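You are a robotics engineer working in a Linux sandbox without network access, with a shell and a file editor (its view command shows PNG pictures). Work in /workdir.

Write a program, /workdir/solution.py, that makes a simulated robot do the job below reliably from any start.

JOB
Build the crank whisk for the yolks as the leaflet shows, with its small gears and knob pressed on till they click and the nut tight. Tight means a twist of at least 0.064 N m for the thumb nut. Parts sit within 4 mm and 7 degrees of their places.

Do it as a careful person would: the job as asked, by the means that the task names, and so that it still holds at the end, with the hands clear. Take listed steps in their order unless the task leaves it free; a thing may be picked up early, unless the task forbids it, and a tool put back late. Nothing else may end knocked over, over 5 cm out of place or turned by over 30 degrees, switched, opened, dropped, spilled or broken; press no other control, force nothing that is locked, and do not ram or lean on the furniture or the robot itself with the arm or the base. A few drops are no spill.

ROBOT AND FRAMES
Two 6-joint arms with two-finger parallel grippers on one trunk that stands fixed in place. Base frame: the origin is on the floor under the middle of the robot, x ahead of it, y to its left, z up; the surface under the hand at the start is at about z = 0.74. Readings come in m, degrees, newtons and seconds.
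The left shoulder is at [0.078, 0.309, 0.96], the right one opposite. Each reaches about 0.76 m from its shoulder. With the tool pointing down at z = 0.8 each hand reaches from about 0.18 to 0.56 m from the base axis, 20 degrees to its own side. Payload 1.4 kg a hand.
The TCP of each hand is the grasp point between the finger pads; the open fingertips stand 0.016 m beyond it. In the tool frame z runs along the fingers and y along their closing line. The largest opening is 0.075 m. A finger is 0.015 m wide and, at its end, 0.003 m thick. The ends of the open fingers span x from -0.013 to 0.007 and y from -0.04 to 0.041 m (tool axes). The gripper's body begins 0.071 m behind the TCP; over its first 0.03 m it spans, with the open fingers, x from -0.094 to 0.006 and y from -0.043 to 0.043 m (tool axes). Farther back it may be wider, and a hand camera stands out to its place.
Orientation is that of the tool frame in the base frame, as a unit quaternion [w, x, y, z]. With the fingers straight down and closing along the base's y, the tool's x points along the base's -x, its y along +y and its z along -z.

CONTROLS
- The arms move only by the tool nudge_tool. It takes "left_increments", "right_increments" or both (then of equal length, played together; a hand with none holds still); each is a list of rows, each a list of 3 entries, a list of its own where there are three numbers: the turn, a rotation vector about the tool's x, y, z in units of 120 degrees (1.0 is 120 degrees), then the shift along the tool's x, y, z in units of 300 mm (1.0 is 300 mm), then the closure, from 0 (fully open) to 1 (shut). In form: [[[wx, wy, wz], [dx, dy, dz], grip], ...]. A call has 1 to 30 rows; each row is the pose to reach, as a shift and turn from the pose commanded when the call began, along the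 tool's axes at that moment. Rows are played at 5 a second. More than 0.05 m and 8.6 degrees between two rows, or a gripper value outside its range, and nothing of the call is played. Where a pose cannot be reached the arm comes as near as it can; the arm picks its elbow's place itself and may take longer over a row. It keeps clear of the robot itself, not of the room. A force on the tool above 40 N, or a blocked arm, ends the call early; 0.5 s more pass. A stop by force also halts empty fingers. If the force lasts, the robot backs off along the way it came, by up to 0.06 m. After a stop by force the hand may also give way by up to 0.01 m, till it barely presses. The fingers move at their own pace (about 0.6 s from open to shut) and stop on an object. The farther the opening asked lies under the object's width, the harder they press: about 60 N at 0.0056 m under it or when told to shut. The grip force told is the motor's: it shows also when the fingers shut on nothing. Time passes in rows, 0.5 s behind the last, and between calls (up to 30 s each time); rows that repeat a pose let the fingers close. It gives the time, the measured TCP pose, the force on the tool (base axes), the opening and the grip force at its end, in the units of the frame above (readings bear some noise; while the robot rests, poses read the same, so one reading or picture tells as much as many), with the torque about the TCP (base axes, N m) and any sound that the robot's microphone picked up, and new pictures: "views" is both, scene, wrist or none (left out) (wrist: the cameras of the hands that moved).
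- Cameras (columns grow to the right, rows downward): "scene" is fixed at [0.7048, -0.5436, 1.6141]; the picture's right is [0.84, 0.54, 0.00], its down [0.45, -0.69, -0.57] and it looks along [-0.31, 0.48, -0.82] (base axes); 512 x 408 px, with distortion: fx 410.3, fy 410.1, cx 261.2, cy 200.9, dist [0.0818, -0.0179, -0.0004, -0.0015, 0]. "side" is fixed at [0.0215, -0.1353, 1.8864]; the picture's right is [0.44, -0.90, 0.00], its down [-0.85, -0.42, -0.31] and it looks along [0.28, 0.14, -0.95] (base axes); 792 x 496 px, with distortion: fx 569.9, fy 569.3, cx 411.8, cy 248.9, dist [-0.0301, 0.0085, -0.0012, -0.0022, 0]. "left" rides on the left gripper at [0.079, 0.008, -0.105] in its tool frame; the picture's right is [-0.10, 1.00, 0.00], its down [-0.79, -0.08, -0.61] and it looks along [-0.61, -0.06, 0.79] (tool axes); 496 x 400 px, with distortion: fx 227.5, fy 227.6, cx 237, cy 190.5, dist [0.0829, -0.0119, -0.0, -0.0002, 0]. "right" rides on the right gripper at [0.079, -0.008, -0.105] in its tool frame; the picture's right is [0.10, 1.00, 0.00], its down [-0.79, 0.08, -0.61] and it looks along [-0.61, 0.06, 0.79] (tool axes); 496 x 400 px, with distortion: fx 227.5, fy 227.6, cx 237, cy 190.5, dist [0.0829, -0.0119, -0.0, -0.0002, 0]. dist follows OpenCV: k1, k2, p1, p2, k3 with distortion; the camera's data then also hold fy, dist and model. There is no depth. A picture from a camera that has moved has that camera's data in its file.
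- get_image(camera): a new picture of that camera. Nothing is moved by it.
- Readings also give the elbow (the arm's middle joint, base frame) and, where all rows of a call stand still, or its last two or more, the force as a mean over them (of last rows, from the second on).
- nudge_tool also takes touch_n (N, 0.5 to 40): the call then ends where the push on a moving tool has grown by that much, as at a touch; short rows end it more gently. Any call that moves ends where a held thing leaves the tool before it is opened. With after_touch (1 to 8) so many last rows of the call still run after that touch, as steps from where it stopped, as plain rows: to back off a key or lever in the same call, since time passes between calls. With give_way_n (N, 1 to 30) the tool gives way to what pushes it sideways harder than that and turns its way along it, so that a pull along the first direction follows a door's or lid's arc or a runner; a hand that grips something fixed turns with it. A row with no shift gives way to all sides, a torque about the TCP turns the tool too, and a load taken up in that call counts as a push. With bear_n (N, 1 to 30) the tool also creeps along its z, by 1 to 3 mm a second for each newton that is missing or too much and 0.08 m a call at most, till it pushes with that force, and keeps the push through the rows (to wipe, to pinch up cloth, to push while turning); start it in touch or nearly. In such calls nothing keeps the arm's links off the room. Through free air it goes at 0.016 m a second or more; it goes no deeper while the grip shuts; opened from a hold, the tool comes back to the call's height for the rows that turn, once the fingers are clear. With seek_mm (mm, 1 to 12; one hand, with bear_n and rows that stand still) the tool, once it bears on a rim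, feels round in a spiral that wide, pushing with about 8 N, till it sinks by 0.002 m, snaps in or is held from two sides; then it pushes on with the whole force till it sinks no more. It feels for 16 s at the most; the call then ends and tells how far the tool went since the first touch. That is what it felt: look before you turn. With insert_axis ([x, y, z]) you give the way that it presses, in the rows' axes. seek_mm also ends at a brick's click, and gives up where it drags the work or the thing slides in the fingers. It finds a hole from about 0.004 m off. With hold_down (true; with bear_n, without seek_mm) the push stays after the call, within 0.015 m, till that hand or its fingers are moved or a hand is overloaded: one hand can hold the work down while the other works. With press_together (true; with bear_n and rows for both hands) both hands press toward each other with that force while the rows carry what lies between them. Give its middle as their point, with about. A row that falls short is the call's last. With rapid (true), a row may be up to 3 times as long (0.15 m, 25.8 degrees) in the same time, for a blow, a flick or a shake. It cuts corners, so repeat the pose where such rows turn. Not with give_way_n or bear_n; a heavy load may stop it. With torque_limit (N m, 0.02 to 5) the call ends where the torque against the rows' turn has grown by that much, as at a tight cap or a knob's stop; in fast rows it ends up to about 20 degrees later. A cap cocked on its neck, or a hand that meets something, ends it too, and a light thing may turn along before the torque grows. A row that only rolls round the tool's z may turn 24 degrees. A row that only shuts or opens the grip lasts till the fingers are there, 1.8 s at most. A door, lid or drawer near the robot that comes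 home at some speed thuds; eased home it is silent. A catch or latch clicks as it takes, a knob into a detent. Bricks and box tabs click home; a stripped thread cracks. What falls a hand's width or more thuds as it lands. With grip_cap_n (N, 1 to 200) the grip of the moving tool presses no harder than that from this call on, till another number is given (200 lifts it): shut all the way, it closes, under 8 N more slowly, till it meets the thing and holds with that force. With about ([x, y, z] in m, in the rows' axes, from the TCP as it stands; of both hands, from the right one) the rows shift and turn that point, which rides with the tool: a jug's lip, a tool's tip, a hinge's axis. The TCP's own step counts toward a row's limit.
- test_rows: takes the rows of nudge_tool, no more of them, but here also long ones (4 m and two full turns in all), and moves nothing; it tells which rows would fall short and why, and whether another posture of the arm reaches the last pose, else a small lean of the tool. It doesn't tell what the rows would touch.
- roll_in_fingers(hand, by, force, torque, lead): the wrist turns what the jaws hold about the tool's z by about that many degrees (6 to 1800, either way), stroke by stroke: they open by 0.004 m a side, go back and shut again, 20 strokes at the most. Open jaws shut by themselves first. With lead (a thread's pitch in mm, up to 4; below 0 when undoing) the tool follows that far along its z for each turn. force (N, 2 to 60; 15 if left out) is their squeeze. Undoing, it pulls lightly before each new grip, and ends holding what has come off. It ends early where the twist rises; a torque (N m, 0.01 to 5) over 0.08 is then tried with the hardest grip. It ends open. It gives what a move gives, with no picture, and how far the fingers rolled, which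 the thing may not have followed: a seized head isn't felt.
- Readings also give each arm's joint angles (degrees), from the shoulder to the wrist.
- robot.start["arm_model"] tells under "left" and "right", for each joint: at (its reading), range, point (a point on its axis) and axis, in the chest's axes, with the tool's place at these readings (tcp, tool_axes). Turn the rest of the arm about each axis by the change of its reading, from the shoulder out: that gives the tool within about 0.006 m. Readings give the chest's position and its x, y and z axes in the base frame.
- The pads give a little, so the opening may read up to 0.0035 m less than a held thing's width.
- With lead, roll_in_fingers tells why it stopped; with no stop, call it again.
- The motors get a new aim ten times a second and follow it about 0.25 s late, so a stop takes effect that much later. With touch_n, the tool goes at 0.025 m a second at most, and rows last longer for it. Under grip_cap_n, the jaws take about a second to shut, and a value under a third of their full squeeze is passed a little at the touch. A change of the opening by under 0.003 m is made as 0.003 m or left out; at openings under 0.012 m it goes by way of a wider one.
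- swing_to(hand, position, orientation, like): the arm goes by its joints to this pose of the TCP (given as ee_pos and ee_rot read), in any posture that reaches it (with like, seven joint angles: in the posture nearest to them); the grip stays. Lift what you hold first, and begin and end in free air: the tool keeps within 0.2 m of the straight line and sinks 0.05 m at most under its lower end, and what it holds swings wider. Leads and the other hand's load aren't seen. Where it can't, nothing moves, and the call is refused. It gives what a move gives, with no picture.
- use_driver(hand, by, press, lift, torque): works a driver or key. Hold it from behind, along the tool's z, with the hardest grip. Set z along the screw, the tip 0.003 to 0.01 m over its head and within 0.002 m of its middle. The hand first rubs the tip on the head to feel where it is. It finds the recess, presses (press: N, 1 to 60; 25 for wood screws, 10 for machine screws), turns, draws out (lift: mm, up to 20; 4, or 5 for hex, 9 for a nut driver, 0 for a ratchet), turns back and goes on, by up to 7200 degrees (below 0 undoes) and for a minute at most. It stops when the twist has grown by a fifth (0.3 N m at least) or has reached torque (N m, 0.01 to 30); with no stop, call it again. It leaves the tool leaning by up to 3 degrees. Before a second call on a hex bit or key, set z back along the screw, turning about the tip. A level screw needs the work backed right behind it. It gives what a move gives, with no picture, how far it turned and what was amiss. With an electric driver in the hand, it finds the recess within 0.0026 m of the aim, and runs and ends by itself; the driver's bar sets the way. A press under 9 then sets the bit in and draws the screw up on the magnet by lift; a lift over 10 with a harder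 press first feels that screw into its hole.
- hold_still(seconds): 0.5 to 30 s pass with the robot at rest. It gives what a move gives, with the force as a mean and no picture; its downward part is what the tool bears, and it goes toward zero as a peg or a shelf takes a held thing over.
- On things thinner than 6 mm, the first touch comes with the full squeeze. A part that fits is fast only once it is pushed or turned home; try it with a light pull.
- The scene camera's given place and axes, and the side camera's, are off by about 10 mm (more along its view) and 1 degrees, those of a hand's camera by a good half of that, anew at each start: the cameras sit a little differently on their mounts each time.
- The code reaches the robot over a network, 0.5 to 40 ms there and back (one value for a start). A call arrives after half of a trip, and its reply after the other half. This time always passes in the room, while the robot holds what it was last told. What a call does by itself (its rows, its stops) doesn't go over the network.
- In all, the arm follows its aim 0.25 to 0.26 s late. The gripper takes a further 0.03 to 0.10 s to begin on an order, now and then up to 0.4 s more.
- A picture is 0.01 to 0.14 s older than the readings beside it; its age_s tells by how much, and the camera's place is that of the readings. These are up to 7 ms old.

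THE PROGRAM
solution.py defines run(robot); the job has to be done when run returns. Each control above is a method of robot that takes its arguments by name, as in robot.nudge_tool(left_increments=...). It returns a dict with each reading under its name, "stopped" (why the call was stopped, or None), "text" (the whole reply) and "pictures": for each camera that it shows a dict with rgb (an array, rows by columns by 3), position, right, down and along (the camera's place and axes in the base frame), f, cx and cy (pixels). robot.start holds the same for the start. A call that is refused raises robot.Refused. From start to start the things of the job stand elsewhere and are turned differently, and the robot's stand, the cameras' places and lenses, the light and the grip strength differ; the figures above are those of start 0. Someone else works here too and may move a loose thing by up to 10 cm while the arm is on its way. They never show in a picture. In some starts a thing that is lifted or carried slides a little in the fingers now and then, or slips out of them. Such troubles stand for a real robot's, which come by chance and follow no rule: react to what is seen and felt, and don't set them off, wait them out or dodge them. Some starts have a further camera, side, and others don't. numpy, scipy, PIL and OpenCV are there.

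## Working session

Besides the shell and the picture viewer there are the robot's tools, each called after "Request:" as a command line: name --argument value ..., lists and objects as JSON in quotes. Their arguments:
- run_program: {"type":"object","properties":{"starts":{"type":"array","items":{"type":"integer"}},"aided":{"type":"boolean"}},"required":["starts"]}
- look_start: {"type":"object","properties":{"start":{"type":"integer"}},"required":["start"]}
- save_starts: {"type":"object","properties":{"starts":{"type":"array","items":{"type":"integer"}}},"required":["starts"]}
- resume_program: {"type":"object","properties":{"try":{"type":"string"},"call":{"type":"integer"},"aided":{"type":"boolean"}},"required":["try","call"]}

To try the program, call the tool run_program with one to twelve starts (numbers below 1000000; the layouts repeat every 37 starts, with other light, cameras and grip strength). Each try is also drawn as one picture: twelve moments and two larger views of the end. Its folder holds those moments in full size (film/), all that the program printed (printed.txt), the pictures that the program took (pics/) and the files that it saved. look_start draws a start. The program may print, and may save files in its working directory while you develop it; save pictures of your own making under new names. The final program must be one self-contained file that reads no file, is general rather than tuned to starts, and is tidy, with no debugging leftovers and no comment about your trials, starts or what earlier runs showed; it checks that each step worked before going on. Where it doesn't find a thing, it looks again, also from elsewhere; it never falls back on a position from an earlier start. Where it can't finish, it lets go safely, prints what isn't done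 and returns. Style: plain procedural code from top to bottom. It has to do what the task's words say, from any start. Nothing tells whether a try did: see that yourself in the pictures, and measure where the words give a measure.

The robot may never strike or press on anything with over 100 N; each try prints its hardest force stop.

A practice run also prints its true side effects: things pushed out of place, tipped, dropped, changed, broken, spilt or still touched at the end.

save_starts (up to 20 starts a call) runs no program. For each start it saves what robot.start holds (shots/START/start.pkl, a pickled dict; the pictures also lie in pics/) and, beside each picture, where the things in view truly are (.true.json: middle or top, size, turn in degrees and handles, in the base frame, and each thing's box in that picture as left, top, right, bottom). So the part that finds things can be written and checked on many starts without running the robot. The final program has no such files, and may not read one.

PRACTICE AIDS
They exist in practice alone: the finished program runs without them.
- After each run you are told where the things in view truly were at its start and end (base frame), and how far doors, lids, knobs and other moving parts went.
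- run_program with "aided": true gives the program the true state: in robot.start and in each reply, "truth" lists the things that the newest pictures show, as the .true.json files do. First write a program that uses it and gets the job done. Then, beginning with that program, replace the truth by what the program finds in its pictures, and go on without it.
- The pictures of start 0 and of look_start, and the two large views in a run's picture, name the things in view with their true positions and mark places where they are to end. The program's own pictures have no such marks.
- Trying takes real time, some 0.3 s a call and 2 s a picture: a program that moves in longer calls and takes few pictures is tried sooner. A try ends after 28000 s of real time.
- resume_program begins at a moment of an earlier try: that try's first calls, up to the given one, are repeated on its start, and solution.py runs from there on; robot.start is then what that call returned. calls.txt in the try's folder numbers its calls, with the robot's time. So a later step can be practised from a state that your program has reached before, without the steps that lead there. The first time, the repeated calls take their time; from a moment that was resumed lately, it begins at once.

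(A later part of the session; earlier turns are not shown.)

```bash
cd /workdir && cat src/h_grip.py
```

```text
# How each part is gripped and fitted, in kg, mm and degrees. width: between the pads; stretches: heights where the
# pads may touch; lean: how far the fingers may point off its axis; round: whether its turn is of no matter;
# tip: how far it may lean when let go and still come to rest as meant; rise: from how high over its seat it is
# lowered; entry: the height where it begins to fit closely; rest: the height where it stays till pressed or turned.
HANDLING = {
    "bowl": dict(mass=0.44, width=5.5, stretches=[(72, 89)], lean=36, round=False, tip=0, rise=40, entry=0, rest=0),
    "beater": dict(mass=0.02, width=5.3, stretches=[(72, 97), (2, 18)], lean=126, round=True, tip=0, rise=92, entry=19, rest=0),
    "lid": dict(mass=0.16, width=9.6, stretches=[(30, 68)], lean=72, round=False, tip=0, rise=45, entry=25, rest=0),
    "small gear": dict(mass=0.005, width=23, stretches=[(0.5, 10)], lean=168, round=True, tip=40, rise=30, entry=10, rest=0.5),
    "drive gear": dict(mass=0.04, width=20.5, stretches=[(11, 36)], lean=96, round=True, tip=36, rise=80, entry=64, rest=0),
    "cover": dict(mass=0.06, width=34, stretches=[(22, 35)], lean=72, round=False, tip=0, rise=76, entry=18, rest=0),
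    "crank": dict(mass=0.03, width=30, stretches=[(0.5, 15.5)], lean=72, round=False, tip=0, rise=42, entry=16, rest=0),
    "nut": dict(mass=0.01, width=24.6, stretches=[(3, 14.9)], lean=168, round=True, tip=40, rise=25, entry=6.5, rest=0),
    "knob": dict(mass=0.01, width=24.6, stretches=[(21, 33)], lean=168, round=True, tip=0, rise=36, entry=17, rest=1),
}
HOVER = 0.045
TIP = np.array([0.0005, 0, 0.016])
NUT_FOOT = np.array([-0.001, 0, 0.0213])
NUT_PUSH, NUT_TWIST = 8.0, 0.13
THREAD, PITCH = 2160, 0.001
CRANK_TURN = -55


def opening(kind):
    """How wide the fingers open to take a part or to let it go."""
    return {"bowl": 0.03, "beater": 0.02}.get(kind, HANDLING[kind]["width"] / 1000 + 0.012)


def grasp_table(kind):
    """Tool poses in a part's frame, by way of holding and by turn round the part, with their costs."""
    spec = HANDLING[kind]
    if "grasps" in spec:
        return spec["grasps"]
    poses, costs = [], []
    for low, high in spec["stretches"]:
        line = np.arange(low, high, 0.5)[:, None] * UP / 1000
        for lean in range(-spec["lean"], spec["lean"] + 1, 6):
            R = tool_turn(0, lean)
            for station in np.linspace(low + 1, high - 1, 4):
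                for depth in (3, 6, 10):
                    M = frame(R, (station * UP - R @ (-depth / 6, 0, 15.3 - depth)) / 1000)
                    x, _, z = 1000 * place(inverse(M), line).T
                    contact = 0.5 * ((z < 14.5) & (z > -10) & (x < 5.3) & (x > np.maximum(0.94 * z - 17.8, -12))).sum()
                    if contact >= 4:
                        poses.append(M)
                        costs.append(8 / min(contact, 14) + (lean / 60) ** 2 + 3 / depth * abs(R[0, 2]))
    if kind == "bowl":
        poses = frame(turn([-0.142, 0, 0]), (0, 0.0558, 0)) @ poses
    axis = np.r_[POST if kind in ("lid", "cover") else (0, 0), 0] / 1000
    poses = frame(turn(np.radians(np.arange(0, 360, 10))[:, None] * UP), axis) @ np.array(poses)[:, None]
    tried, rooms = poses[:, :1] if spec["round"] or kind == "bowl" else poses, []
    for balls in (hand_balls(opening(kind)), hand_balls(spec["width"] / 1000 + 0.005)):
        centres = balls[:, :3] @ np.swapaxes(tried[..., :3, :3], -1, -2) + tried[..., None, :3, 3]
        rooms.append(1000 * (cKDTree(SKINS[kind]).query(centres, distance_upper_bound=0.04)[0] - balls[:, 3]).min(-1))
    costs = np.array(costs)[:, None] + np.where(np.min(rooms, 0) > 1, 1.5 / np.clip(rooms[0], 1, 5), np.inf) + np.zeros(36)
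    usable = np.isfinite(costs).any(1)
    spec["grasps"] = poses[usable], costs[usable]
    return spec["grasps"]


def levelled(kind, pose):
    """A round part's pose, spun about its axis so that its y lies level."""
    if not HANDLING[kind]["round"] or abs(pose[2, 2]) > 0.999:
        return pose
    return pose @ frame(yaw_turn(heading(pose[2, :2])))


def pose_costs(hand, poses, gap, rise, tree):
    """What it costs to lower the tool by rise into each of some poses: the less room and reach to spare, the more.
    A pose that grazes something is a last resort."""
    costs = np.full(len(poses), np.inf)
    low, high = rough_joints(hand, poses), rough_joints(hand, shifted(poses, UP * rise))
    margin = np.minimum(joint_margin(low), joint_margin(high) + 1)
    good = np.flatnonzero(margin > 1.5)
    good = good[np.minimum(body_room(hand, low[good]), body_room(hand, high[good])) > 0]
    good = good[ball_room(*arm_balls(hand, low[good]), tree, 0.01) > 0.005]
    room, balls = np.full(len(poses), 0.008), hand_balls(gap)
    for height in (0, 0.008, 0.02, 0.04):
        room[good] = np.minimum(room[good], hand_room(shifted(poses[good], UP * height), balls, tree, 0.008))
        good = good[room[good] > -0.001]
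    margin, room = margin[good], 1000 * room[good]
    costs[good] = np.where(margin > 2.5, 6 / np.maximum(margin - 1.5, 1), 25 - 5 * margin)
    costs[good] += np.where(room > 0.4, 2.5 / np.maximum(room + 0.6, 1), 14 - 8 * room)
    return costs


def grasp_costs(hand, thing, pose, rise, partner=None):
    """The cost of each grasp of a thing at some pose; partner's costs tell which ways of holding are of use."""
    kind = thing["kind"]
    grasps, own = grasp_table(kind)
    poses, costs = levelled(kind, pose) @ grasps, np.full(own.shape, np.inf)
    wanted = np.isfinite(own) & (poses[..., 2, 2] < 0.05) & (np.abs(poses[..., 2, 1]) < 0.55)
    if partner is not None:
        wanted &= np.isfinite(partner.min(1, keepdims=True) if HANDLING[kind]["round"] else partner)
    if wanted.any():
        costs[wanted] = pose_costs(hand, poses[wanted], opening(kind), rise, obstacles(thing))
        costs[wanted] += 4 * poses[wanted][:, 2, 1] ** 2
    return costs


def with_leeway(costs, steps):
    """Costs of turns round a part, raised where the turns some steps to either side are worse."""
    return sum(np.clip(np.roll(costs, step, -1), costs, costs + 8) for step in (-steps, 0, 0, steps)) / 4


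def cheapest(kind, taking, leaving):
    """The cost and the index of the best grasp for taking a part at one place and leaving it at another."""
    if HANDLING[kind]["round"]:
        leaving = with_leeway(leaving, 1).min(1, keepdims=True)
    total = grasp_table(kind)[1] + taking + leaving
    return total.min(), np.unravel_index(total.argmin(), total.shape)


def clutter(*but):
    """A search tree, in plan, of all that stands on the table and the boards."""
    points = obstacles(*but).data
    return cKDTree(points[points[:, 2] > level_at(points, -0.001) + 0.003, :2])


def reach_of(hand, points):
    return np.linalg.norm((points - shoulder(hand))[..., :2], axis=-1)


def even_cells(radius, step=0.015):
    """Places on the table or on a board with level ground all round them."""
    cells = table_cells(step)
    cells = cells[on_table(cells, radius + 0.025)]
    levels = level_at(cells[:, None] + shift_grid(radius, radius / 4))
    cells[:, 2] = levels[:, 0]
    return cells[np.ptp(levels, axis=1) == 0]


def resting_places(hand, then, thing, count, border=0.06):
    """A few free places for a thing, handy for one hand and then for the next, and some border away from the table's
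    edges: its pose at rest in each, and the poses in which it may be let go there, with their extra costs."""
    kind, spec, random = thing["kind"], HANDLING[thing["kind"]], WORLD["random"]
    radius = 0.068 if kind in ("lid", "cover") else 0.055 if kind in ("beater", "crank", "drive gear") else 0.035
    cells, tree = even_cells(radius), clutter(thing)
    room = tree.query(cells[:, :2])[0] - radius
    cost = (np.maximum(reach_of(hand, cells) - 0.45, 0) + 1.3 * np.maximum(reach_of(then, cells) - 0.42, 0)
            + 2 * np.maximum(0.32 - cells[:, 0], 0) + 2 * np.maximum(0.07 - room, 0) + 0.02 * random.random(len(cells)))
    cost += 0.1 * ~on_table(cells, border)
    cost[room < 0.005] = np.inf
    upright = KINDS[kind]["rests"][0] == 0
    toppled = upright and thing["pose"][2, 2] < 0.6
    for _ in range(count):
        if not np.isfinite(cost).any():
            return
        spot = cells[cost.argmin()]
        cost[np.linalg.norm(cells - spot, axis=1) < 0.07] = np.inf
        yaws = np.arange(0, 360, 72) + 72 * random.random()
        tilts = [t for t in KINDS[kind]["rests"] if 0 < t < 170 and (toppled or not upright)] + [0] * upright
        for tilt in tilts:
            for yaw in yaws[:1] if spec["round"] and not tilt else yaws:
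                rest = set_down(kind, yaw_turn(yaw) @ turn([0, np.radians(tilt), 0]), spot)
                releases = [(0, rest)]
                if toppled and not tilt:
                    releases += [(2 * share, set_down(kind, yaw_turn(y) @ turn([0, np.radians(share * spec["tip"]), 0]), spot))
                                 for y in yaws for share in (0.5, 1)]
                if tree.query(place(rest, SKINS[kind][::5])[:, :2])[0].min() > 0.012:
                    yield rest, releases


def plan_grasp(thing, seat):
    """Choose a hand and a grasp to bring a thing to its seat, or first to a handier place, which is then given too."""
    kind, random = thing["kind"], WORLD["random"]
    grasps, rise = grasp_table(kind)[0], HANDLING[kind]["rise"] / 1000
    takes = {hand: grasp_costs(hand, thing, thing["pose"], HOVER) for hand in SIDE}
    seats = {hand: grasp_costs(hand, thing, seat, rise) for hand in SIDE}
    failures = WORLD["failures"]
    for hand in SIDE:
        takes[hand] += 0.5 * min(failures, 4) * (random.random((len(grasps), 1)) + random.random(36))
    options = [cheapest(kind, takes[hand], seats[hand]) + (hand, None) for hand in SIDE]
    direct = min(option[0] for option in options)  #dev
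    hand, then = (min(SIDE, key=lambda h: (costs[h] + grasp_table(kind)[1]).min()) for costs in (takes, seats))
    for enough, count in ((7 + failures, 3), (22, 12)):
        if min(option[0] for option in options) < enough:
            break
        for rest, releases in resting_places(hand, then, thing, count):
            later = min(cheapest(kind, grasp_costs(h, thing, rest, HOVER, seats[h]), seats[h])[0] for h in SIDE)
            for extra, release in releases:
                cost, index = cheapest(kind, takes[hand], grasp_costs(hand, thing, release, HOVER, takes[hand]))
                options.append((0.4 * cost + extra + min(later, 30) + 1 + 2 * thing.get("shifts", 0), index, hand, release))
    cost, index, hand, release = min(options, key=lambda option: option[0])
    if np.isinf(cost):
        raise Trouble(f"no way to take the {kind}")
    grasp = inverse(thing["pose"]) @ levelled(kind, thing["pose"]) @ grasps[index]
    note("plan", kind, hand, "direct", direct, "cost", cost, "lean", round(np.degrees(np.arctan2(grasps[index[0], 0, 0, 2], -grasps[index[0], 0, 2, 2]))), "take", takes[hand][index], "own", grasp_table(kind)[1][index], "stage" if release is not None else "")  #dev
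    return hand, grasp, release


def whisk_places(bowl):
    """Places for the bowl in which both hands can work on it freely, the best first, and no two much alike."""
    cells, tree = even_cells(0.064), clutter(bowl)
    cells = cells[tree.query(cells[:, :2])[0] > 0.082]
    poses = np.array([bowl["pose"]] + [frame(yaw_turn(yaw), cell) for cell in cells for yaw in range(0, 360, 30)])
    posts = (poses @ np.r_[np.array(POST) / 1000, 0, 1])[:, :3]
    handles = (poses @ (-0.115, 0, 0, 1))[:, :3]
    left, right = reach_of("left", posts), reach_of("right", posts)
    cost = (6 * np.maximum(np.minimum(left, right) - 0.41, 0) + 1.5 * np.maximum(right - 0.45, 0)
            + np.maximum(left - 0.47, 0) + 3 * np.maximum(0.33 - poses[:, 0, 3], 0)
            + 3 * np.maximum(0.12 - tree.query(poses[:, :2, 3])[0], 0) + np.maximum(0.1 - tree.query(handles[:, :2])[0], 0)
            + 0.15 * np.linalg.norm(poses[:, :3, 3] - bowl["pose"][:3, 3], axis=1) + 0.2 * (np.arange(len(poses)) > 0))
    for _ in range(min(25, len(poses))):
        best = cost.argmin()
        yield cost[best], poses[best]
        cost[(np.linalg.norm(handles - handles[best], axis=1) < 0.06) & (np.linalg.norm(posts - posts[best], axis=1) < 0.04)] += 0.1
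        cost[best] = np.inf


def taking_cost(thing, others):
    """The cost of the best grasp of a loose part among some other things, 15 at the most."""
    things, WORLD["things"] = WORLD["things"], others
    cost = min((grasp_costs(hand, thing, thing["pose"], HOVER) + grasp_table(thing["kind"])[1]).min() for hand in SIDE)
    WORLD["things"] = things
    return min(cost, 15)


def hindrance(bowl, pose):
    """How much harder the whisk, built in some pose, makes it to take the parts near it."""
    others, total = [thing for thing in WORLD["things"] if thing is not bowl], 0.0
    whisk = [dict(kind="bowl", pose=pose), dict(kind="lid", pose=shifted(pose, UP * 0.078))]
    for thing in others:
        if thing["kind"] in HANDLING and np.linalg.norm((thing["pose"] - pose)[:2, 3]) < 0.26:
            cost = taking_cost(thing, others + whisk[:1 if thing["kind"] in ("beater", "lid") else 2])
            if cost > 5:
                total += max(cost - max(taking_cost(thing, others), 5), 0)
    return total


def plan_bowl(bowl):
    """The hand, the grasp and the new pose for moving the bowl, or None if it may stay."""
    takes = {hand: grasp_costs(hand, bowl, bowl["pose"], HOVER) for hand in SIDE}
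    best, plan = np.inf, None
    for cost, pose in whisk_places(bowl):
        if cost > best - 0.03:
            break
        option = None
        if not np.array_equal(pose, bowl["pose"]):
            effort, index, hand = min(cheapest("bowl", takes[h], grasp_costs(h, bowl, pose, HOVER, takes[h])) + (h,) for h in SIDE)
            if effort > 6:
                continue
            option = hand, grasp_table("bowl")[0][index], pose
        base = cost  #dev
        cost += 0.05 * hindrance(bowl, pose)
        note("  place", base, cost, pose[:2, 3], heading(pose[:2, 0]))  #dev
        if cost < best:
            best, plan = cost, option
    return plan
```

```bash
cd /workdir && cat src/i_carry.py
```

```text
def forget(thing):
    WORLD["things"][:] = [other for other in WORLD["things"] if other is not thing]


def seek(kind, around=None):
    """Search the table and the whisk for a missing part: first near a place, if one is given, then all over."""
    for radius, least in ((0.17, 0.75), (2, 0.7), (2, 0.2))[around is None:]:
        cells = table_cells(0.03)
        if radius < 1:
            cells = cells[np.linalg.norm((cells - around)[:, :2], axis=1) < radius]
        if kind in missing_kinds() and len(cells) and WORLD["sweeps"] < 12:
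            WORLD["sweeps"] += 0.25 if radius < 1 else 1
            find_parts(sweep(cells), cells.min(0)[:2] - 0.03, cells.max(0)[:2] + 0.03, least, 7)
            note("seek", radius, missing_kinds(), WORLD["fits"])  #dev
            if kind in missing_kinds() and built("bowl") and (radius > 1 or np.linalg.norm((deck()[0] - around)[:2]) < radius):
                search_whisk(kind)


def inspect(thing):
    """Fit a loose part anew in close pictures, and return these. If it is not there, it is sought instead."""
    kind, spot = thing["kind"], spot_of(thing["kind"], thing["pose"])
    views, covers = close_views(thing), covers_near(spot, thing)
    fits = [polish(kind, thing["pose"], views, covers)]
    if fits[0][0] < 1.3 or len(KINDS[kind]["rests"]) > 1:
        fits.append(locate(kind, views, spot, 0.03 if thing.get("unsettled") else 0.008, KINDS[kind]["rests"], covers))
    score, pose = max(fits, key=lambda fit: fit[0])
    thing.update(pose=pose, trust=score, unsettled=False, seen=WORLD["reply"]["time_s"])
    note("inspect", kind, [round(f[0], 2) for f in fits], "trust", thing["trust"], "moved", 1000 * (spot_of(kind, pose) - spot), "tilt", angle_between(pose[:3, 2], UP))  #dev
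    snap("inspect " + kind, views, [(kind, pose)])  #dev
    if score < max(0.75 - 0.08 * doubts_of(kind, pose), 0.55):
        WORLD["doubted"].append((kind, spot))
        forget(thing)
        seek(kind, spot)
        return None
    return views


def loose_parts():
    held = [id(arm["held"]) for arm in ARMS.values()]
    return [thing for thing in WORLD["things"] if thing["kind"] in KINDS and "level" not in thing and id(thing) not in held]


def recheck(point, reach, but=None, age=150):
    """Look again at the loose parts that may have been moved to within reach of a point, unless they were seen
    less than some seconds ago. True if all lie as known."""
    unmoved = True
    for thing in loose_parts():
        kind, spot = thing["kind"], spot_of(thing["kind"], thing["pose"])
        distance = np.linalg.norm((skin_points(kind, thing["pose"]) - point)[:, :2], axis=1).min()
        if thing is not but and distance < reach + 0.1 and WORLD["reply"]["time_s"] >= thing.get("seen", -age) + age:
            unmoved &= inspect(thing) is not None and np.linalg.norm(spot_of(kind, thing["pose"]) - spot) < 0.008
    return unmoved


def room_for(thing, pose):
    """Whether a place meant for a thing is still as free as it was thought to be."""
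    middle = spot_of(thing["kind"], pose)
    return recheck(middle, np.linalg.norm((skin_points(thing["kind"], pose) - middle)[:, :2], axis=1).max(), thing)


def go_to(hand, goal, **options):
    if not travel(hand, joints_for(hand, goal), **options):
        raise Trouble(f"the {hand} hand finds no way")


def settle(hand, goal, tolerance=0.0006, free=True):
    """Bring the tool exactly to a pose."""
    for _ in range(4):
        if move(hand, goal, free=free)["stopped"]:
            raise Trouble(f"the {hand} hand was stopped: {WORLD['reply']['stopped']}")
        if np.linalg.norm((tool(hand) - goal)[:3, 3]) < tolerance:
            break


def lower(hand, goal, heights, speed=0.006):
    """Go down to a pose by way of some heights over it. False if something holds the tool up."""
    WORLD["place"] = goal[:3, 3]
    for height in heights:
        for extra in (0, 0.002, 0.005):
            if move(hand, shifted(goal, UP * (height - extra)), speed, free=height > 0.005 and not extra)["stopped"]:
                raise Trouble(f"the {hand} hand was stopped: {WORLD['reply']['stopped']}")
            over = tool(hand)[2, 3] - goal[2, 3] - height
            if not 0.0025 < over < 0.01:
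                break
        if over > 0.0025:
            note("held up at", height, 1000 * (tool(hand) - goal)[:3, 3])  #dev
            return False
    return True


def lift(hand, height):
    """Go straight up as far as the arm allows, by height at the most."""
    poses = shifted(np.tile(tool(hand), (8, 1, 1)), np.arange(1, 9)[:, None] * UP * height / 8)
    count = np.cumprod(joint_margin(joints_for(hand, poses)) > 0.5).sum()
    return move(hand, poses[max(count, 1) - 1], 0.01)


def let_go(hand):
    """Open the fingers a little and leave what they held where it is."""
    arm = ARMS[hand]
    thing = arm["held"]
    thing["pose"] = tool(hand) @ arm["hold"]
    unloaded = arm["aim"] - load_lead(hand, arm["q"])
    play_rows(hand, [unloaded] * 5, [arm["grip"]] * 2 + [grip_for(opening(thing["kind"]))] * 3)
    arm["held"] = None


def still_held(hand):
    arm = ARMS[hand]
    width = HANDLING[arm["held"]["kind"]]["width"] / 1000
    return min(0.4 * width - 0.0012, width - 0.006) < arm["gap"] < width + 0.005 and arm["gap"] >= width - 0.0048


def pick(hand, thing, grasp, views):
    """Take a thing with a grasp, after a last look from above it, and lift it."""
    arm, kind = ARMS[hand], thing["kind"]
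    hover = HOVER + 0.05 * (on_deck(spot_of(kind, thing["pose"])) and not built("lid"))
    set_grip(hand, grip_for(opening(kind)))
    go_to(hand, shifted(thing["pose"] @ grasp, UP * hover), rest=2)
    pose, last, covers = thing["pose"], look_past(hand), covers_near(thing["pose"][:3, 3], thing)
    note("in sight", in_sight(thing, last))  #dev
    if in_sight(thing, last) > 0.5:
        pose = fit_pose(SHAPES[kind], pose, [last] + views, [1, 1, 0.3, 1, 1, 1], covers, (3, 2, 1.5))
        pose = apparent_pose(SHAPES[kind], pose, last, 2.0, 0.3, covers)
        note("hover", kind, shown(kind, pose, [last], covers), 1000 * (pose - thing["pose"])[:3, 3])  #dev
        snap("hover " + kind, [last], [(kind, pose)])  #dev
        if shown(kind, pose, [last], covers) < 0.55:
            raise Trouble(f"the {kind} is no longer where it was")
    thing["unsettled"], goal = True, pose @ grasp
    if not lower(hand, goal, (0.025, 0.008)):
        raise Trouble(f"something is in the way to the {kind}")
    settle(hand, shifted(goal, UP * 0.008), 0.001)
    if not lower(hand, goal, (0,), 0.004):
        raise Trouble(f"the fingers do not get round the {kind}")
    if np.linalg.norm((tool(hand) - goal)[:3, 3] + 0.0005 * UP) > 0.001:
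        settle(hand, shifted(goal, -0.0005 * UP), 0.001, False)
    if np.linalg.norm((tool(hand) - goal)[:3, 3]) > 0.004:
        raise Trouble(f"something pushes the fingers off the {kind}")
    shut_on(hand, HANDLING[kind]["width"] / 1000)
    if np.linalg.norm((tool(hand) - goal)[:3, 3]) > 0.008:
        set_grip(hand, grip_for(opening(kind)))
        raise Trouble(f"the fingers have met something other than the {kind}")
    hold = inverse(tool(hand)) @ pose
    centred = (inverse(grasp) - hold)[1, 3]
    arm.update(held=thing, hold=shifted(hold, (0, centred, 0)))
    note("gripped", kind, "gap", 1000 * arm["gap"], arm["squeeze"], "off", 1000 * (tool(hand) - goal)[:3, 3])  #dev
    if not still_held(hand) or lift(hand, hover)["stopped"] or not still_held(hand):
        raise Trouble(f"the {kind} is not in the fingers")


def carry_goal(hand, pose, rise):
    """The cost and the pose of the best way for the tool to lower what it holds into a pose."""
    arm = ARMS[hand]
    kind, hold, spins = arm["held"]["kind"], arm["hold"], np.zeros(1)
    if HANDLING[kind]["round"]:
        hold, spins = hold @ frame(yaw_turn(heading(hold[1, :2]) - 90)), np.arange(0, 360, 5)
    goals = levelled(kind, pose) @ frame(turn(np.radians(spins)[:, None] * UP)) @ inverse(hold)
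    costs = with_leeway(pose_costs(hand, goals, opening(kind), rise, obstacles()), 1) + 4 * goals[:, 2, 1] ** 2
    if np.isinf(costs).all():
        q = rough_joints(hand, goals)
        rooms = [joint_margin(q), joint_margin(rough_joints(hand, shifted(goals, UP * rise))) + 1,
                 500 * body_room(hand, q) + 1, 500 * ball_room(*arm_balls(hand, q), obstacles(), 0.01),
                 1000 * hand_room(goals, hand_balls(arm["gap"]), obstacles()) + 2]
        costs = 100 + goals[:, 2, 2] - np.minimum(rooms, 3).min(0) - 0.1 * np.minimum(rooms, 6).sum(0)
    return costs.min(), goals[costs.argmin()]


def put(hand, pose):
    """Set what a hand holds down in a pose."""
    thing, goal = ARMS[hand]["held"], carry_goal(hand, pose, HOVER)[1]
    go_to(hand, shifted(goal, UP * HOVER))
    if lower(hand, goal, (0.02, 0.006)):
        lower(hand, goal, (-0.001,), 0.003)
    note("put", thing["kind"], 1000 * (tool(hand) - goal)[:3, 3], "gap", 1000 * ARMS[hand]["gap"])  #dev
    let_go(hand)
    if 1 < angle_between(pose[:3, 2], UP) < 45:
        thing["pose"] = set_down(thing["kind"], np.eye(3), spot_of(thing["kind"], thing["pose"]))
    lift(hand, HOVER + 0.02)


def put_aside(hand):
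    """Set what a hand holds down in any free place."""
    thing = ARMS[hand]["held"]
    for _ in range(2):
        thing["pose"], options = tool(hand) @ ARMS[hand]["hold"], []
        for rest, releases in resting_places(hand, hand, thing, 4, 0.12):
            as_held = set_down(thing["kind"], thing["pose"][:3, :3], spot_of(thing["kind"], rest))
            releases += [(extra + 3, shifted(pose, UP * 0.005)) for extra, pose in releases] + [(20, as_held)]
            options += [(extra + carry_goal(hand, pose, HOVER)[0], pose) for extra, pose in releases]
        if not options:
            raise Trouble(f"there is no free place for the {thing['kind']}")
        pose = min(options, key=lambda option: option[0])[1]
        try:
            if not free_hands() or room_for(thing, pose):
                break
        except Trouble:
            break
    put(hand, pose)


def put_here(hand):
    """Lower what a hand holds till something bears it, and let it go."""
    arm = ARMS[hand]
    drop = place(tool(hand) @ arm["hold"], SKINS[arm["held"]["kind"]])[:, 2].min() - TABLE
    lower(hand, shifted(tool(hand), -UP * drop), np.arange(0, drop, 0.005)[::-1])
    let_go(hand)
    lift(hand, HOVER)


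def loose(kind):
    """The best known loose part of a kind; it is sought if there is none."""
    for _ in range(2):
        things = [thing for thing in loose_parts() if thing["kind"] == kind]
        if things:
            return max(things, key=lambda thing: thing["trust"] + thing.get("shifts", 0) + 5 * on_deck(spot_of(kind, thing["pose"])))
        seek(kind)
    raise Trouble(f"no {kind} is to be seen")


def wire_grasp(beater):
    """The cost, the hand and the grasp of the best way to pinch one of a lying beater's upper wires."""
    leans = np.array([(180 * flip, pitch, roll) for flip in (0, 1) for pitch in range(-40, 41, 10) for roll in range(-30, 31, 10)])
    inward = frame(turn([0, -np.pi / 2, 0]), (0.0187, 0, 0.039)) @ frame(Rotation.from_euler("ZYX", leans, degrees=True).as_matrix())
    grasps = np.concatenate([frame(yaw_turn(30 + 60 * k)) @ inward @ frame(p=(0.001, 0, -0.0093)) for k in range(6)])
    poses = beater["pose"] @ grasps
    awkward = np.tile(((leans[:, 1:] / (40, 25)) ** 2).sum(1), 6) + 50 * (poses[:, 2, 2] > -0.6)
    costs = {hand: pose_costs(hand, poses, opening("beater"), 2 * HOVER, obstacles(beater)) + awkward for hand in SIDE}
    return min((costs[hand].min(), hand, grasps[costs[hand].argmin()]) for hand in SIDE)


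def fish_out(beater, views):
    """Take a beater whose shank is hemmed in by a wire instead and lay it down elsewhere, or first one that stands in
    the way in the bowl. False if there is no need or no way."""
    in_bowl = on_deck(spot_of("beater", beater["pose"]))
    if taking_cost(beater, WORLD["things"]) < (8 if in_bowl else 15):
        return False
    cost, hand, grasp = wire_grasp(beater)
    note("fish", hand, cost)  #dev
    if cost > 12 and in_bowl and built("beater"):
        beater = built("beater")[0]
        views = close_views(beater)
        hand, grasp, _ = plan_grasp(beater, next(resting_places(hand, hand, beater, 1))[0])
        del beater["level"]
    elif cost > 25:
        return False
    pick(hand, beater, grasp, views)
    put_aside(hand)
    return True


def fetch(kind, seat):
    """Take a part so that it can be brought to its seat, by way of handier places if need be. Returns the hand."""
    for _ in range(8):
        thing = loose(kind)
        WORLD["place"] = spot_of(kind, thing["pose"])
        views = inspect(thing)
        if views and not (kind == "beater" and fish_out(thing, views)):
            hand, grasp, release = plan_grasp(thing, seat)
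            if release is None:
                pick(hand, thing, grasp, views)
                return hand
            if room_for(thing, release):
                pick(hand, thing, grasp, views)
                put(hand, release)
                thing["shifts"] = thing.get("shifts", 0) + 1
    raise Trouble(f"the {kind} cannot be taken the right way round")
```

```bash
cd /workdir && cat src/j_seat.py
```

```text
def in_mm(x, y, z, yaw=0.0):
    return frame(yaw_turn(yaw), np.array([x, y, z]) / 1000)


def built(kind=None):
    """The parts that are in their seats; these alone have a level, the height at which they belong."""
    return [thing for thing in WORLD["things"] if "level" in thing and kind in (None, thing["kind"])]


def move_whisk(base, pose):
    """Note that one part of the whisk stands in a new pose, and with it all that it bears or holds fast."""
    change = pose @ inverse(base["pose"])
    for thing in {"crank": [base] + built("knob"), "cover": [base]}.get(base["kind"], built()):
        thing["pose"] = pose if thing is base else change @ thing["pose"]


def align_views(solids, pose, views, doubt, covers):
    """Correct each camera's place, which may be some mm off, by where it shows a thing."""
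    shifts = []  #dev
    for view in views:
        seen = apparent_pose(solids, pose, view, doubt, 0.7 * doubt, covers)
        view["camera"] = pose @ inverse(seen) @ view["camera"]
        shifts.append((1000 * (seen - pose)[:3, 3]).round(1).tolist())  #dev
    return shifts  #dev


def sight_base(base, views):
    """Fit a part of the whisk anew, and correct each camera's place by it. Returns how well it shows."""
    if base["kind"] == "crank":
        return sight_crank(views) if sight_base(built("lid")[0], views) > 0.4 else 0.0
    casings = [kind for kind in CASINGS if built(kind) and base["kind"] == "lid"]
    solids = sum((CASINGS[kind] for kind in casings), SHAPES[base["kind"]])
    covers = [cover for cover in covers_near(base["pose"][:3, 3], base) if not any(cover[0] is SHAPES[kind] for kind in casings)]
    before = base["pose"]  #dev
    upright = frame(yaw_turn(heading(base["pose"][:2, 0])), np.r_[base["pose"][:2, 3], base["level"]])
    spread = [2.5, 2.5, 0.05, 0.02, 0.02, 3]
    pose = track_pose(solids, upright, views, spread, covers)
    if base["kind"] == "lid":
        others = [pose @ frame(yaw_turn(yaw)) for yaw in np.r_[-24:-4:3, 6:25:3]]
        other = fit_pose(solids, search_pose(solids, others, views, shift_grid(0.001, 0.001), 1.0, covers)[0][1], views, spread, covers)
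        if support(solids, other, views, covers) > 1.05 * support(solids, pose, views, covers):
            pose = other
    move_whisk(base, pose)
    shifts = (  #dev
    align_views(solids, base["pose"], views, 1.2, covers)
    )  #dev
    note("  base", base["kind"], support(solids, base["pose"], views, covers) / KINDS[base["kind"]]["support"], (twist_between(before, base["pose"]) * np.r_[[1000] * 3, [57.3] * 3])[[0, 1, 5]], shifts)  #dev
    return support(solids, base["pose"], views, covers) / KINDS[base["kind"]]["support"]


def sight_part(thing, base):
    """Fit a part on the whisk anew in close pictures. False if it does not show there."""
    kind, solids, views = thing["kind"], SHAPES[thing["kind"]], close_views(thing, 35)
    sight_base(base, views)
    covers = covers_near(thing["pose"][:3, 3], thing)
    pose = hunt_pose(solids, thing["pose"], views, [1, 1, 1.5, 2, 2, 3], covers)
    pose = fit_pose(solids, pose, views, [2, 2, 2, 2, 2, 5], covers, (3, 2, 1.5))
    note("sight", kind, shown(kind, pose, views, covers), 1000 * (inverse(base["pose"]) @ pose)[:3, 3])  #dev
    snap("check " + kind, views, [(kind, pose), (base["kind"], base["pose"])])  #dev
    if shown(kind, pose, views, covers) < 0.5:
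        return False
    thing["pose"] = pose
    return True


def sight_crank(views):
    """Fit the crank anew, however far it has turned on the lid's post. Returns how well it shows."""
    crank, solids = built("crank")[0], SHAPES["crank"]
    post, own = built("lid")[0]["pose"] @ in_mm(*POST, 51.5), frame(crank["pose"][:3, :3])
    covers = covers_near(post[:3, 3], crank)
    spread, start = [0.6, 0.6, 0.3, 0.8, 0.8, 2.5], shifted(own, post[:3, 3])
    pose = track_pose(solids, start, views, spread, covers)
    if shown("crank", pose, views, covers) < 0.85:
        covers = [cover for cover in covers if cover[0] is not SHAPES["knob"] or not built("knob")]
        poses = [shifted(frame(yaw_turn(yaw)) @ own, post[:3, 3]) for yaw in range(0, 360, 3)]
        others = [track_pose(solids, other, views, spread, covers)
                  for _, other in search_pose(solids, poses, views, np.zeros((1, 3)), 1.0, covers)[:3]]
        pose = max([pose] + others, key=lambda option: support(solids, option, views, covers) * (1.1 if option is pose else 1))
    move_whisk(crank, pose)
    shifts = (  #dev
    align_views(solids, pose, views, 1.2, covers)
    )  #dev
    note("  base crank", np.array([shown("crank", pose, [v], covers) for v in views]), Rotation.from_matrix((inverse(post) @ pose)[:3, :3]).as_euler("ZYX", degrees=True), shifts)  #dev
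    return shown("crank", pose, views, covers)


def fit_hold(hand, views, doubt):
    """Fit how a hand holds its part; doubt is how many mm it may have slid. Returns how well it shows."""
    arm, back = ARMS[hand], inverse(tool(hand))
    kind, hold = arm["held"]["kind"], arm["hold"]
    solids = SHAPES[kind]
    covers = [(shape, back @ pose) for shape, pose in covers_near(tool(hand)[:3, 3], arm["held"])]
    for view in views:
        edge_field(view)
    views = [dict(view, camera=back @ view["camera"]) for view in views]
    for _ in range(2 if doubt > 1 else 0):
        hold = hunt_pose(solids, hold, views, [doubt, 0.6, doubt, 1.5, 2 * doubt, 1.5], covers, 0.01 * UP)
        if KINDS[kind]["repeat"] < 360:
            hold = search_pose(solids, hold @ frame(spins(kind)), views, np.zeros((1, 3)), 0.0)[0][1]
    hold = track_pose(solids, hold, views, [1.5, 1.2, 1.5, 2, 3, 2], covers, 0.01 * UP)
    score = shown(kind, hold, views, covers)
    note("  hold", kind, score, twist_between(arm["hold"], hold) * np.r_[[1000] * 3, [57.3] * 3])  #dev
    arm["hold"], arm["held"]["pose"] = hold, tool(hand) @ hold
    return score


def seat_goal(hand, base, seat):
    """The tool pose that brings the held part home; a round part keeps its present turn."""
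    arm = ARMS[hand]
    pose = base["pose"] @ seat
    if HANDLING[arm["held"]["kind"]]["round"]:
        pose = pose @ frame(yaw_turn(heading((inverse(pose) @ tool(hand) @ arm["hold"])[:2, 0])))
    return pose @ inverse(arm["hold"])


def seat_error(thing, base, seat):
    """How far a part is from its seat: aside and above in mm, tilted and turned in degrees."""
    M = inverse(base["pose"] @ seat) @ thing["pose"]
    turned = 0.0 if HANDLING[thing["kind"]]["round"] else heading(M[:2, 0])
    return np.array([1000 * np.linalg.norm(M[:2, 3]), 1000 * M[2, 3], angle_between(M[:3, 2], UP), turned])


def sight_seat(hand, base, doubt):
    """Measure the whisk and the held part with both cameras. Returns how well each shows."""
    arm, watcher = ARMS[hand], OTHER[hand]
    thing = arm["held"]
    if not still_held(hand):
        raise Trouble(f"the {thing['kind']} has slipped out of the fingers")
    thing["pose"] = tool(hand) @ arm["hold"]
    distance = np.linalg.norm((tool(hand) - tool(watcher) @ camera_mount(watcher))[:3, 3])
    views = [look_past(hand), look_past(watcher, distance + 0.012)]
    scores = sight_base(base, views), fit_hold(hand, views, doubt)
    snap("seat " + thing["kind"], views, [(thing["kind"], thing["pose"]), (base["kind"], base["pose"])], thing["pose"][:3, 3] + UP * 0.005, 0.16 if thing["kind"] in ("lid", "cover") else 0.09)  #dev
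    return scores


def find_whisk():
    """Search the table for the whisk where it no longer shows in its place. Returns how far it has moved."""
    main = (built("lid") or built("bowl"))[0]
    kind, spot = main["kind"], spot_of(main["kind"], main["pose"])
    cells = table_cells(0.03)
    views = sweep(cells[np.linalg.norm((cells - spot)[:, :2], axis=1) < 0.18] * (1, 1, 0) + spot * UP)
    views = sorted(views, key=lambda view: np.linalg.norm(view["camera"][:3, 3] - spot))
    poses = [shifted(frame(yaw_turn(yaw), main["pose"][:3, 3]), d) for d in shift_grid(0.1, 0.04)
             for yaw in heading(main["pose"][:2, 0]) + np.arange(-40, 41, 10)]
    ranked = search_pose(SHAPES[kind], poses, views[:4], shift_grid(0.03, 0.004), 2.0)
    poses = [hunt_pose(SHAPES[kind], pose, views, [3, 3, 0.5, 0.3, 0.3, 8]) for _, pose in ranked[:5]] + [main["pose"]]
    move_whisk(main, max(poses, key=lambda pose: support(SHAPES[kind], pose, views)))
    note("find whisk", 1000 * (spot_of(kind, main["pose"]) - spot))  #dev
    sight_base(main, close_views(main))
    return np.linalg.norm(spot_of(kind, main["pose"]) - spot)


def search_whisk(kind):
    """Look for a missing part on the whisk's deck and on the way into its seat, and add it to the known things."""
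    main = (built("lid") or built("bowl"))[0]
    views = close_views(main, 70) + close_views(main, 50)
    sight_base(main, views)
    middle, covers = deck()[0], covers_near(deck()[0])
    fits = [locate(kind, views, middle + d, 0.025, KINDS[kind]["rests"], covers) for d in shift_grid(0.035, 0.035)]
    wanted, base, seat = WORLD["step"]
    for height in (0, 0.5, 1) if kind == wanted else ():
        pose = shifted(base["pose"] @ seat, UP * height * HANDLING[kind]["entry"] / 1000)
        for _ in range(2):
            pose = hunt_pose(SHAPES[kind], pose, views, [2, 2, 3, 3, 3, 8], covers)
            if KINDS[kind]["repeat"] < 360:
                pose = search_pose(SHAPES[kind], pose @ frame(spins(kind)), views, shift_grid(0.001, 0.001), 0.0, covers)[0][1]
        pose = fit_pose(SHAPES[kind], pose, views, [2, 2, 2, 3, 3, 5], covers, (3, 2, 1.5))
        fits.append((trust(kind, pose, views, covers), pose))
    things = [dict(kind=kind, pose=pose, trust=score * 0.8 ** doubts_of(kind, pose)) for score, pose in fits]
    things = [thing for thing in things if all(overlap(thing, twin) < 0.5 for twin in built(kind))]
    note("search whisk", kind, np.array([f[0] for f in fits]), len(things))  #dev
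    for thing in sorted(things, key=lambda entry: -entry["trust"])[:1]:
        snap("deck " + kind, views, [(kind, thing["pose"])])  #dev
        if thing["trust"] > 0.7:
            WORLD["things"].append(thing)
            if kind == wanted and (np.abs(seat_error(thing, base, seat)) < (3.5, 3, 7, 25)).all():
                thing.update(level=base["level"] + seat[2, 3], seat=seat)
                WORLD["clicked"] = False


def watch(hand, goal, seat_pose):
    """Bring the other hand's camera to see the held part enter its seat, from the side."""
    arm = ARMS[hand]
    thing, spec = arm["held"], HANDLING[arm["held"]["kind"]]
    near = shifted(goal, UP * (spec["entry"] + 4) / 1000)
    points = skin_points(thing["kind"], near @ arm["hold"], 80)
    points = np.r_[points[np.argsort(points[:, 2])[:50]], [seat_pose[:3, 3] + UP * spec["entry"] / 1000] * 15]
    beside = [joints_for(hand, pose) for pose in (near, goal, shifted(goal, UP * (spec["rise"] / 1000 + 0.02)))]
    distance = 0.14 + 0.45 * np.ptp(SKINS[thing["kind"]], axis=0).max()
    peer([OTHER[hand]], points, distance, 30, near @ camera_mount(hand), thing, beside)


def hover_over(hand, base, seat):
    """Carry the held part to high over its seat and measure both. Returns the tool pose that brings it home."""
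    arm = ARMS[hand]
    kind, hold = arm["held"]["kind"], arm["hold"]
    rise = HANDLING[kind]["rise"] / 1000
    goal = carry_goal(hand, base["pose"] @ seat, rise)[1]
    go_to(hand, shifted(goal, UP * rise))
    watch(hand, goal, base["pose"] @ seat)
    base_shown, part_shown = sight_seat(hand, base, 2.5)
    if part_shown < 0.7:
        arm["hold"] = hold
        base_shown, part_shown = sight_seat(hand, base, 6)
    if part_shown < 0.5:
        raise Trouble(f"the {kind} does not sit right in the fingers")
    if base_shown < (0.7 if base["kind"] == "crank" else 0.4):
        raise Lost("the whisk is not where it was")
    return seat_goal(hand, base, seat)


def line_up(hand, base, seat):
    """Bring the held part to just over its seat, with the other hand's camera watching."""
    arm = ARMS[hand]
    kind = arm["held"]["kind"]
    rise, entry = HANDLING[kind]["rise"] / 1000, HANDLING[kind]["entry"] / 1000 + 0.004
    for last in (False, True):
        goal = hover_over(hand, base, seat)
        postures = joints_for(hand, np.array([goal, shifted(goal, UP * entry)]))
        note("  room", joint_margin(postures), 1000 * hand_room(goal[None], hand_balls(arm["gap"]), obstacles()), carry_goal(hand, base["pose"] @ seat, rise)[0])  #dev
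        if joint_margin(postures).min() > 0.5 and hand_room(goal[None], hand_balls(arm["gap"]), obstacles())[0] > -0.0025:
            break
        if last or carry_goal(hand, base["pose"] @ seat, rise)[0] > 30:
            raise Trouble(f"the {kind} cannot be brought home as it is held")
    if arms_apart(hand, postures).min() < 0.005:
        watch(hand, goal, base["pose"] @ seat)
    settle(hand, shifted(goal, UP * rise), 0.0015)
    if not lower(hand, goal, np.arange(entry, rise, 0.025)[::-1]):
        raise Trouble(f"something is in the way of the {kind}")


def aim(hand, base, seat):
    """Hold the part exactly over its seat, by sight."""
    arm = ARMS[hand]
    entry = UP * (HANDLING[arm["held"]["kind"]]["entry"] + 4) / 1000
    for _ in range(3):
        goal = shifted(seat_goal(hand, base, seat), entry)
        settle(hand, goal, 0.001)
        meant = goal @ arm["hold"], base["pose"]
        sight_seat(hand, base, 1)
        change = twist_between(meant[0], goal @ arm["hold"]) - twist_between(meant[1], base["pose"])
        note("  change", change * np.r_[[1000] * 3, [57.3] * 3])  #dev
        if np.linalg.norm(change[:2]) < 0.001 and np.linalg.norm(change[3:5]) < 0.02:
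            break
    settle(hand, shifted(seat_goal(hand, base, seat), entry))
```

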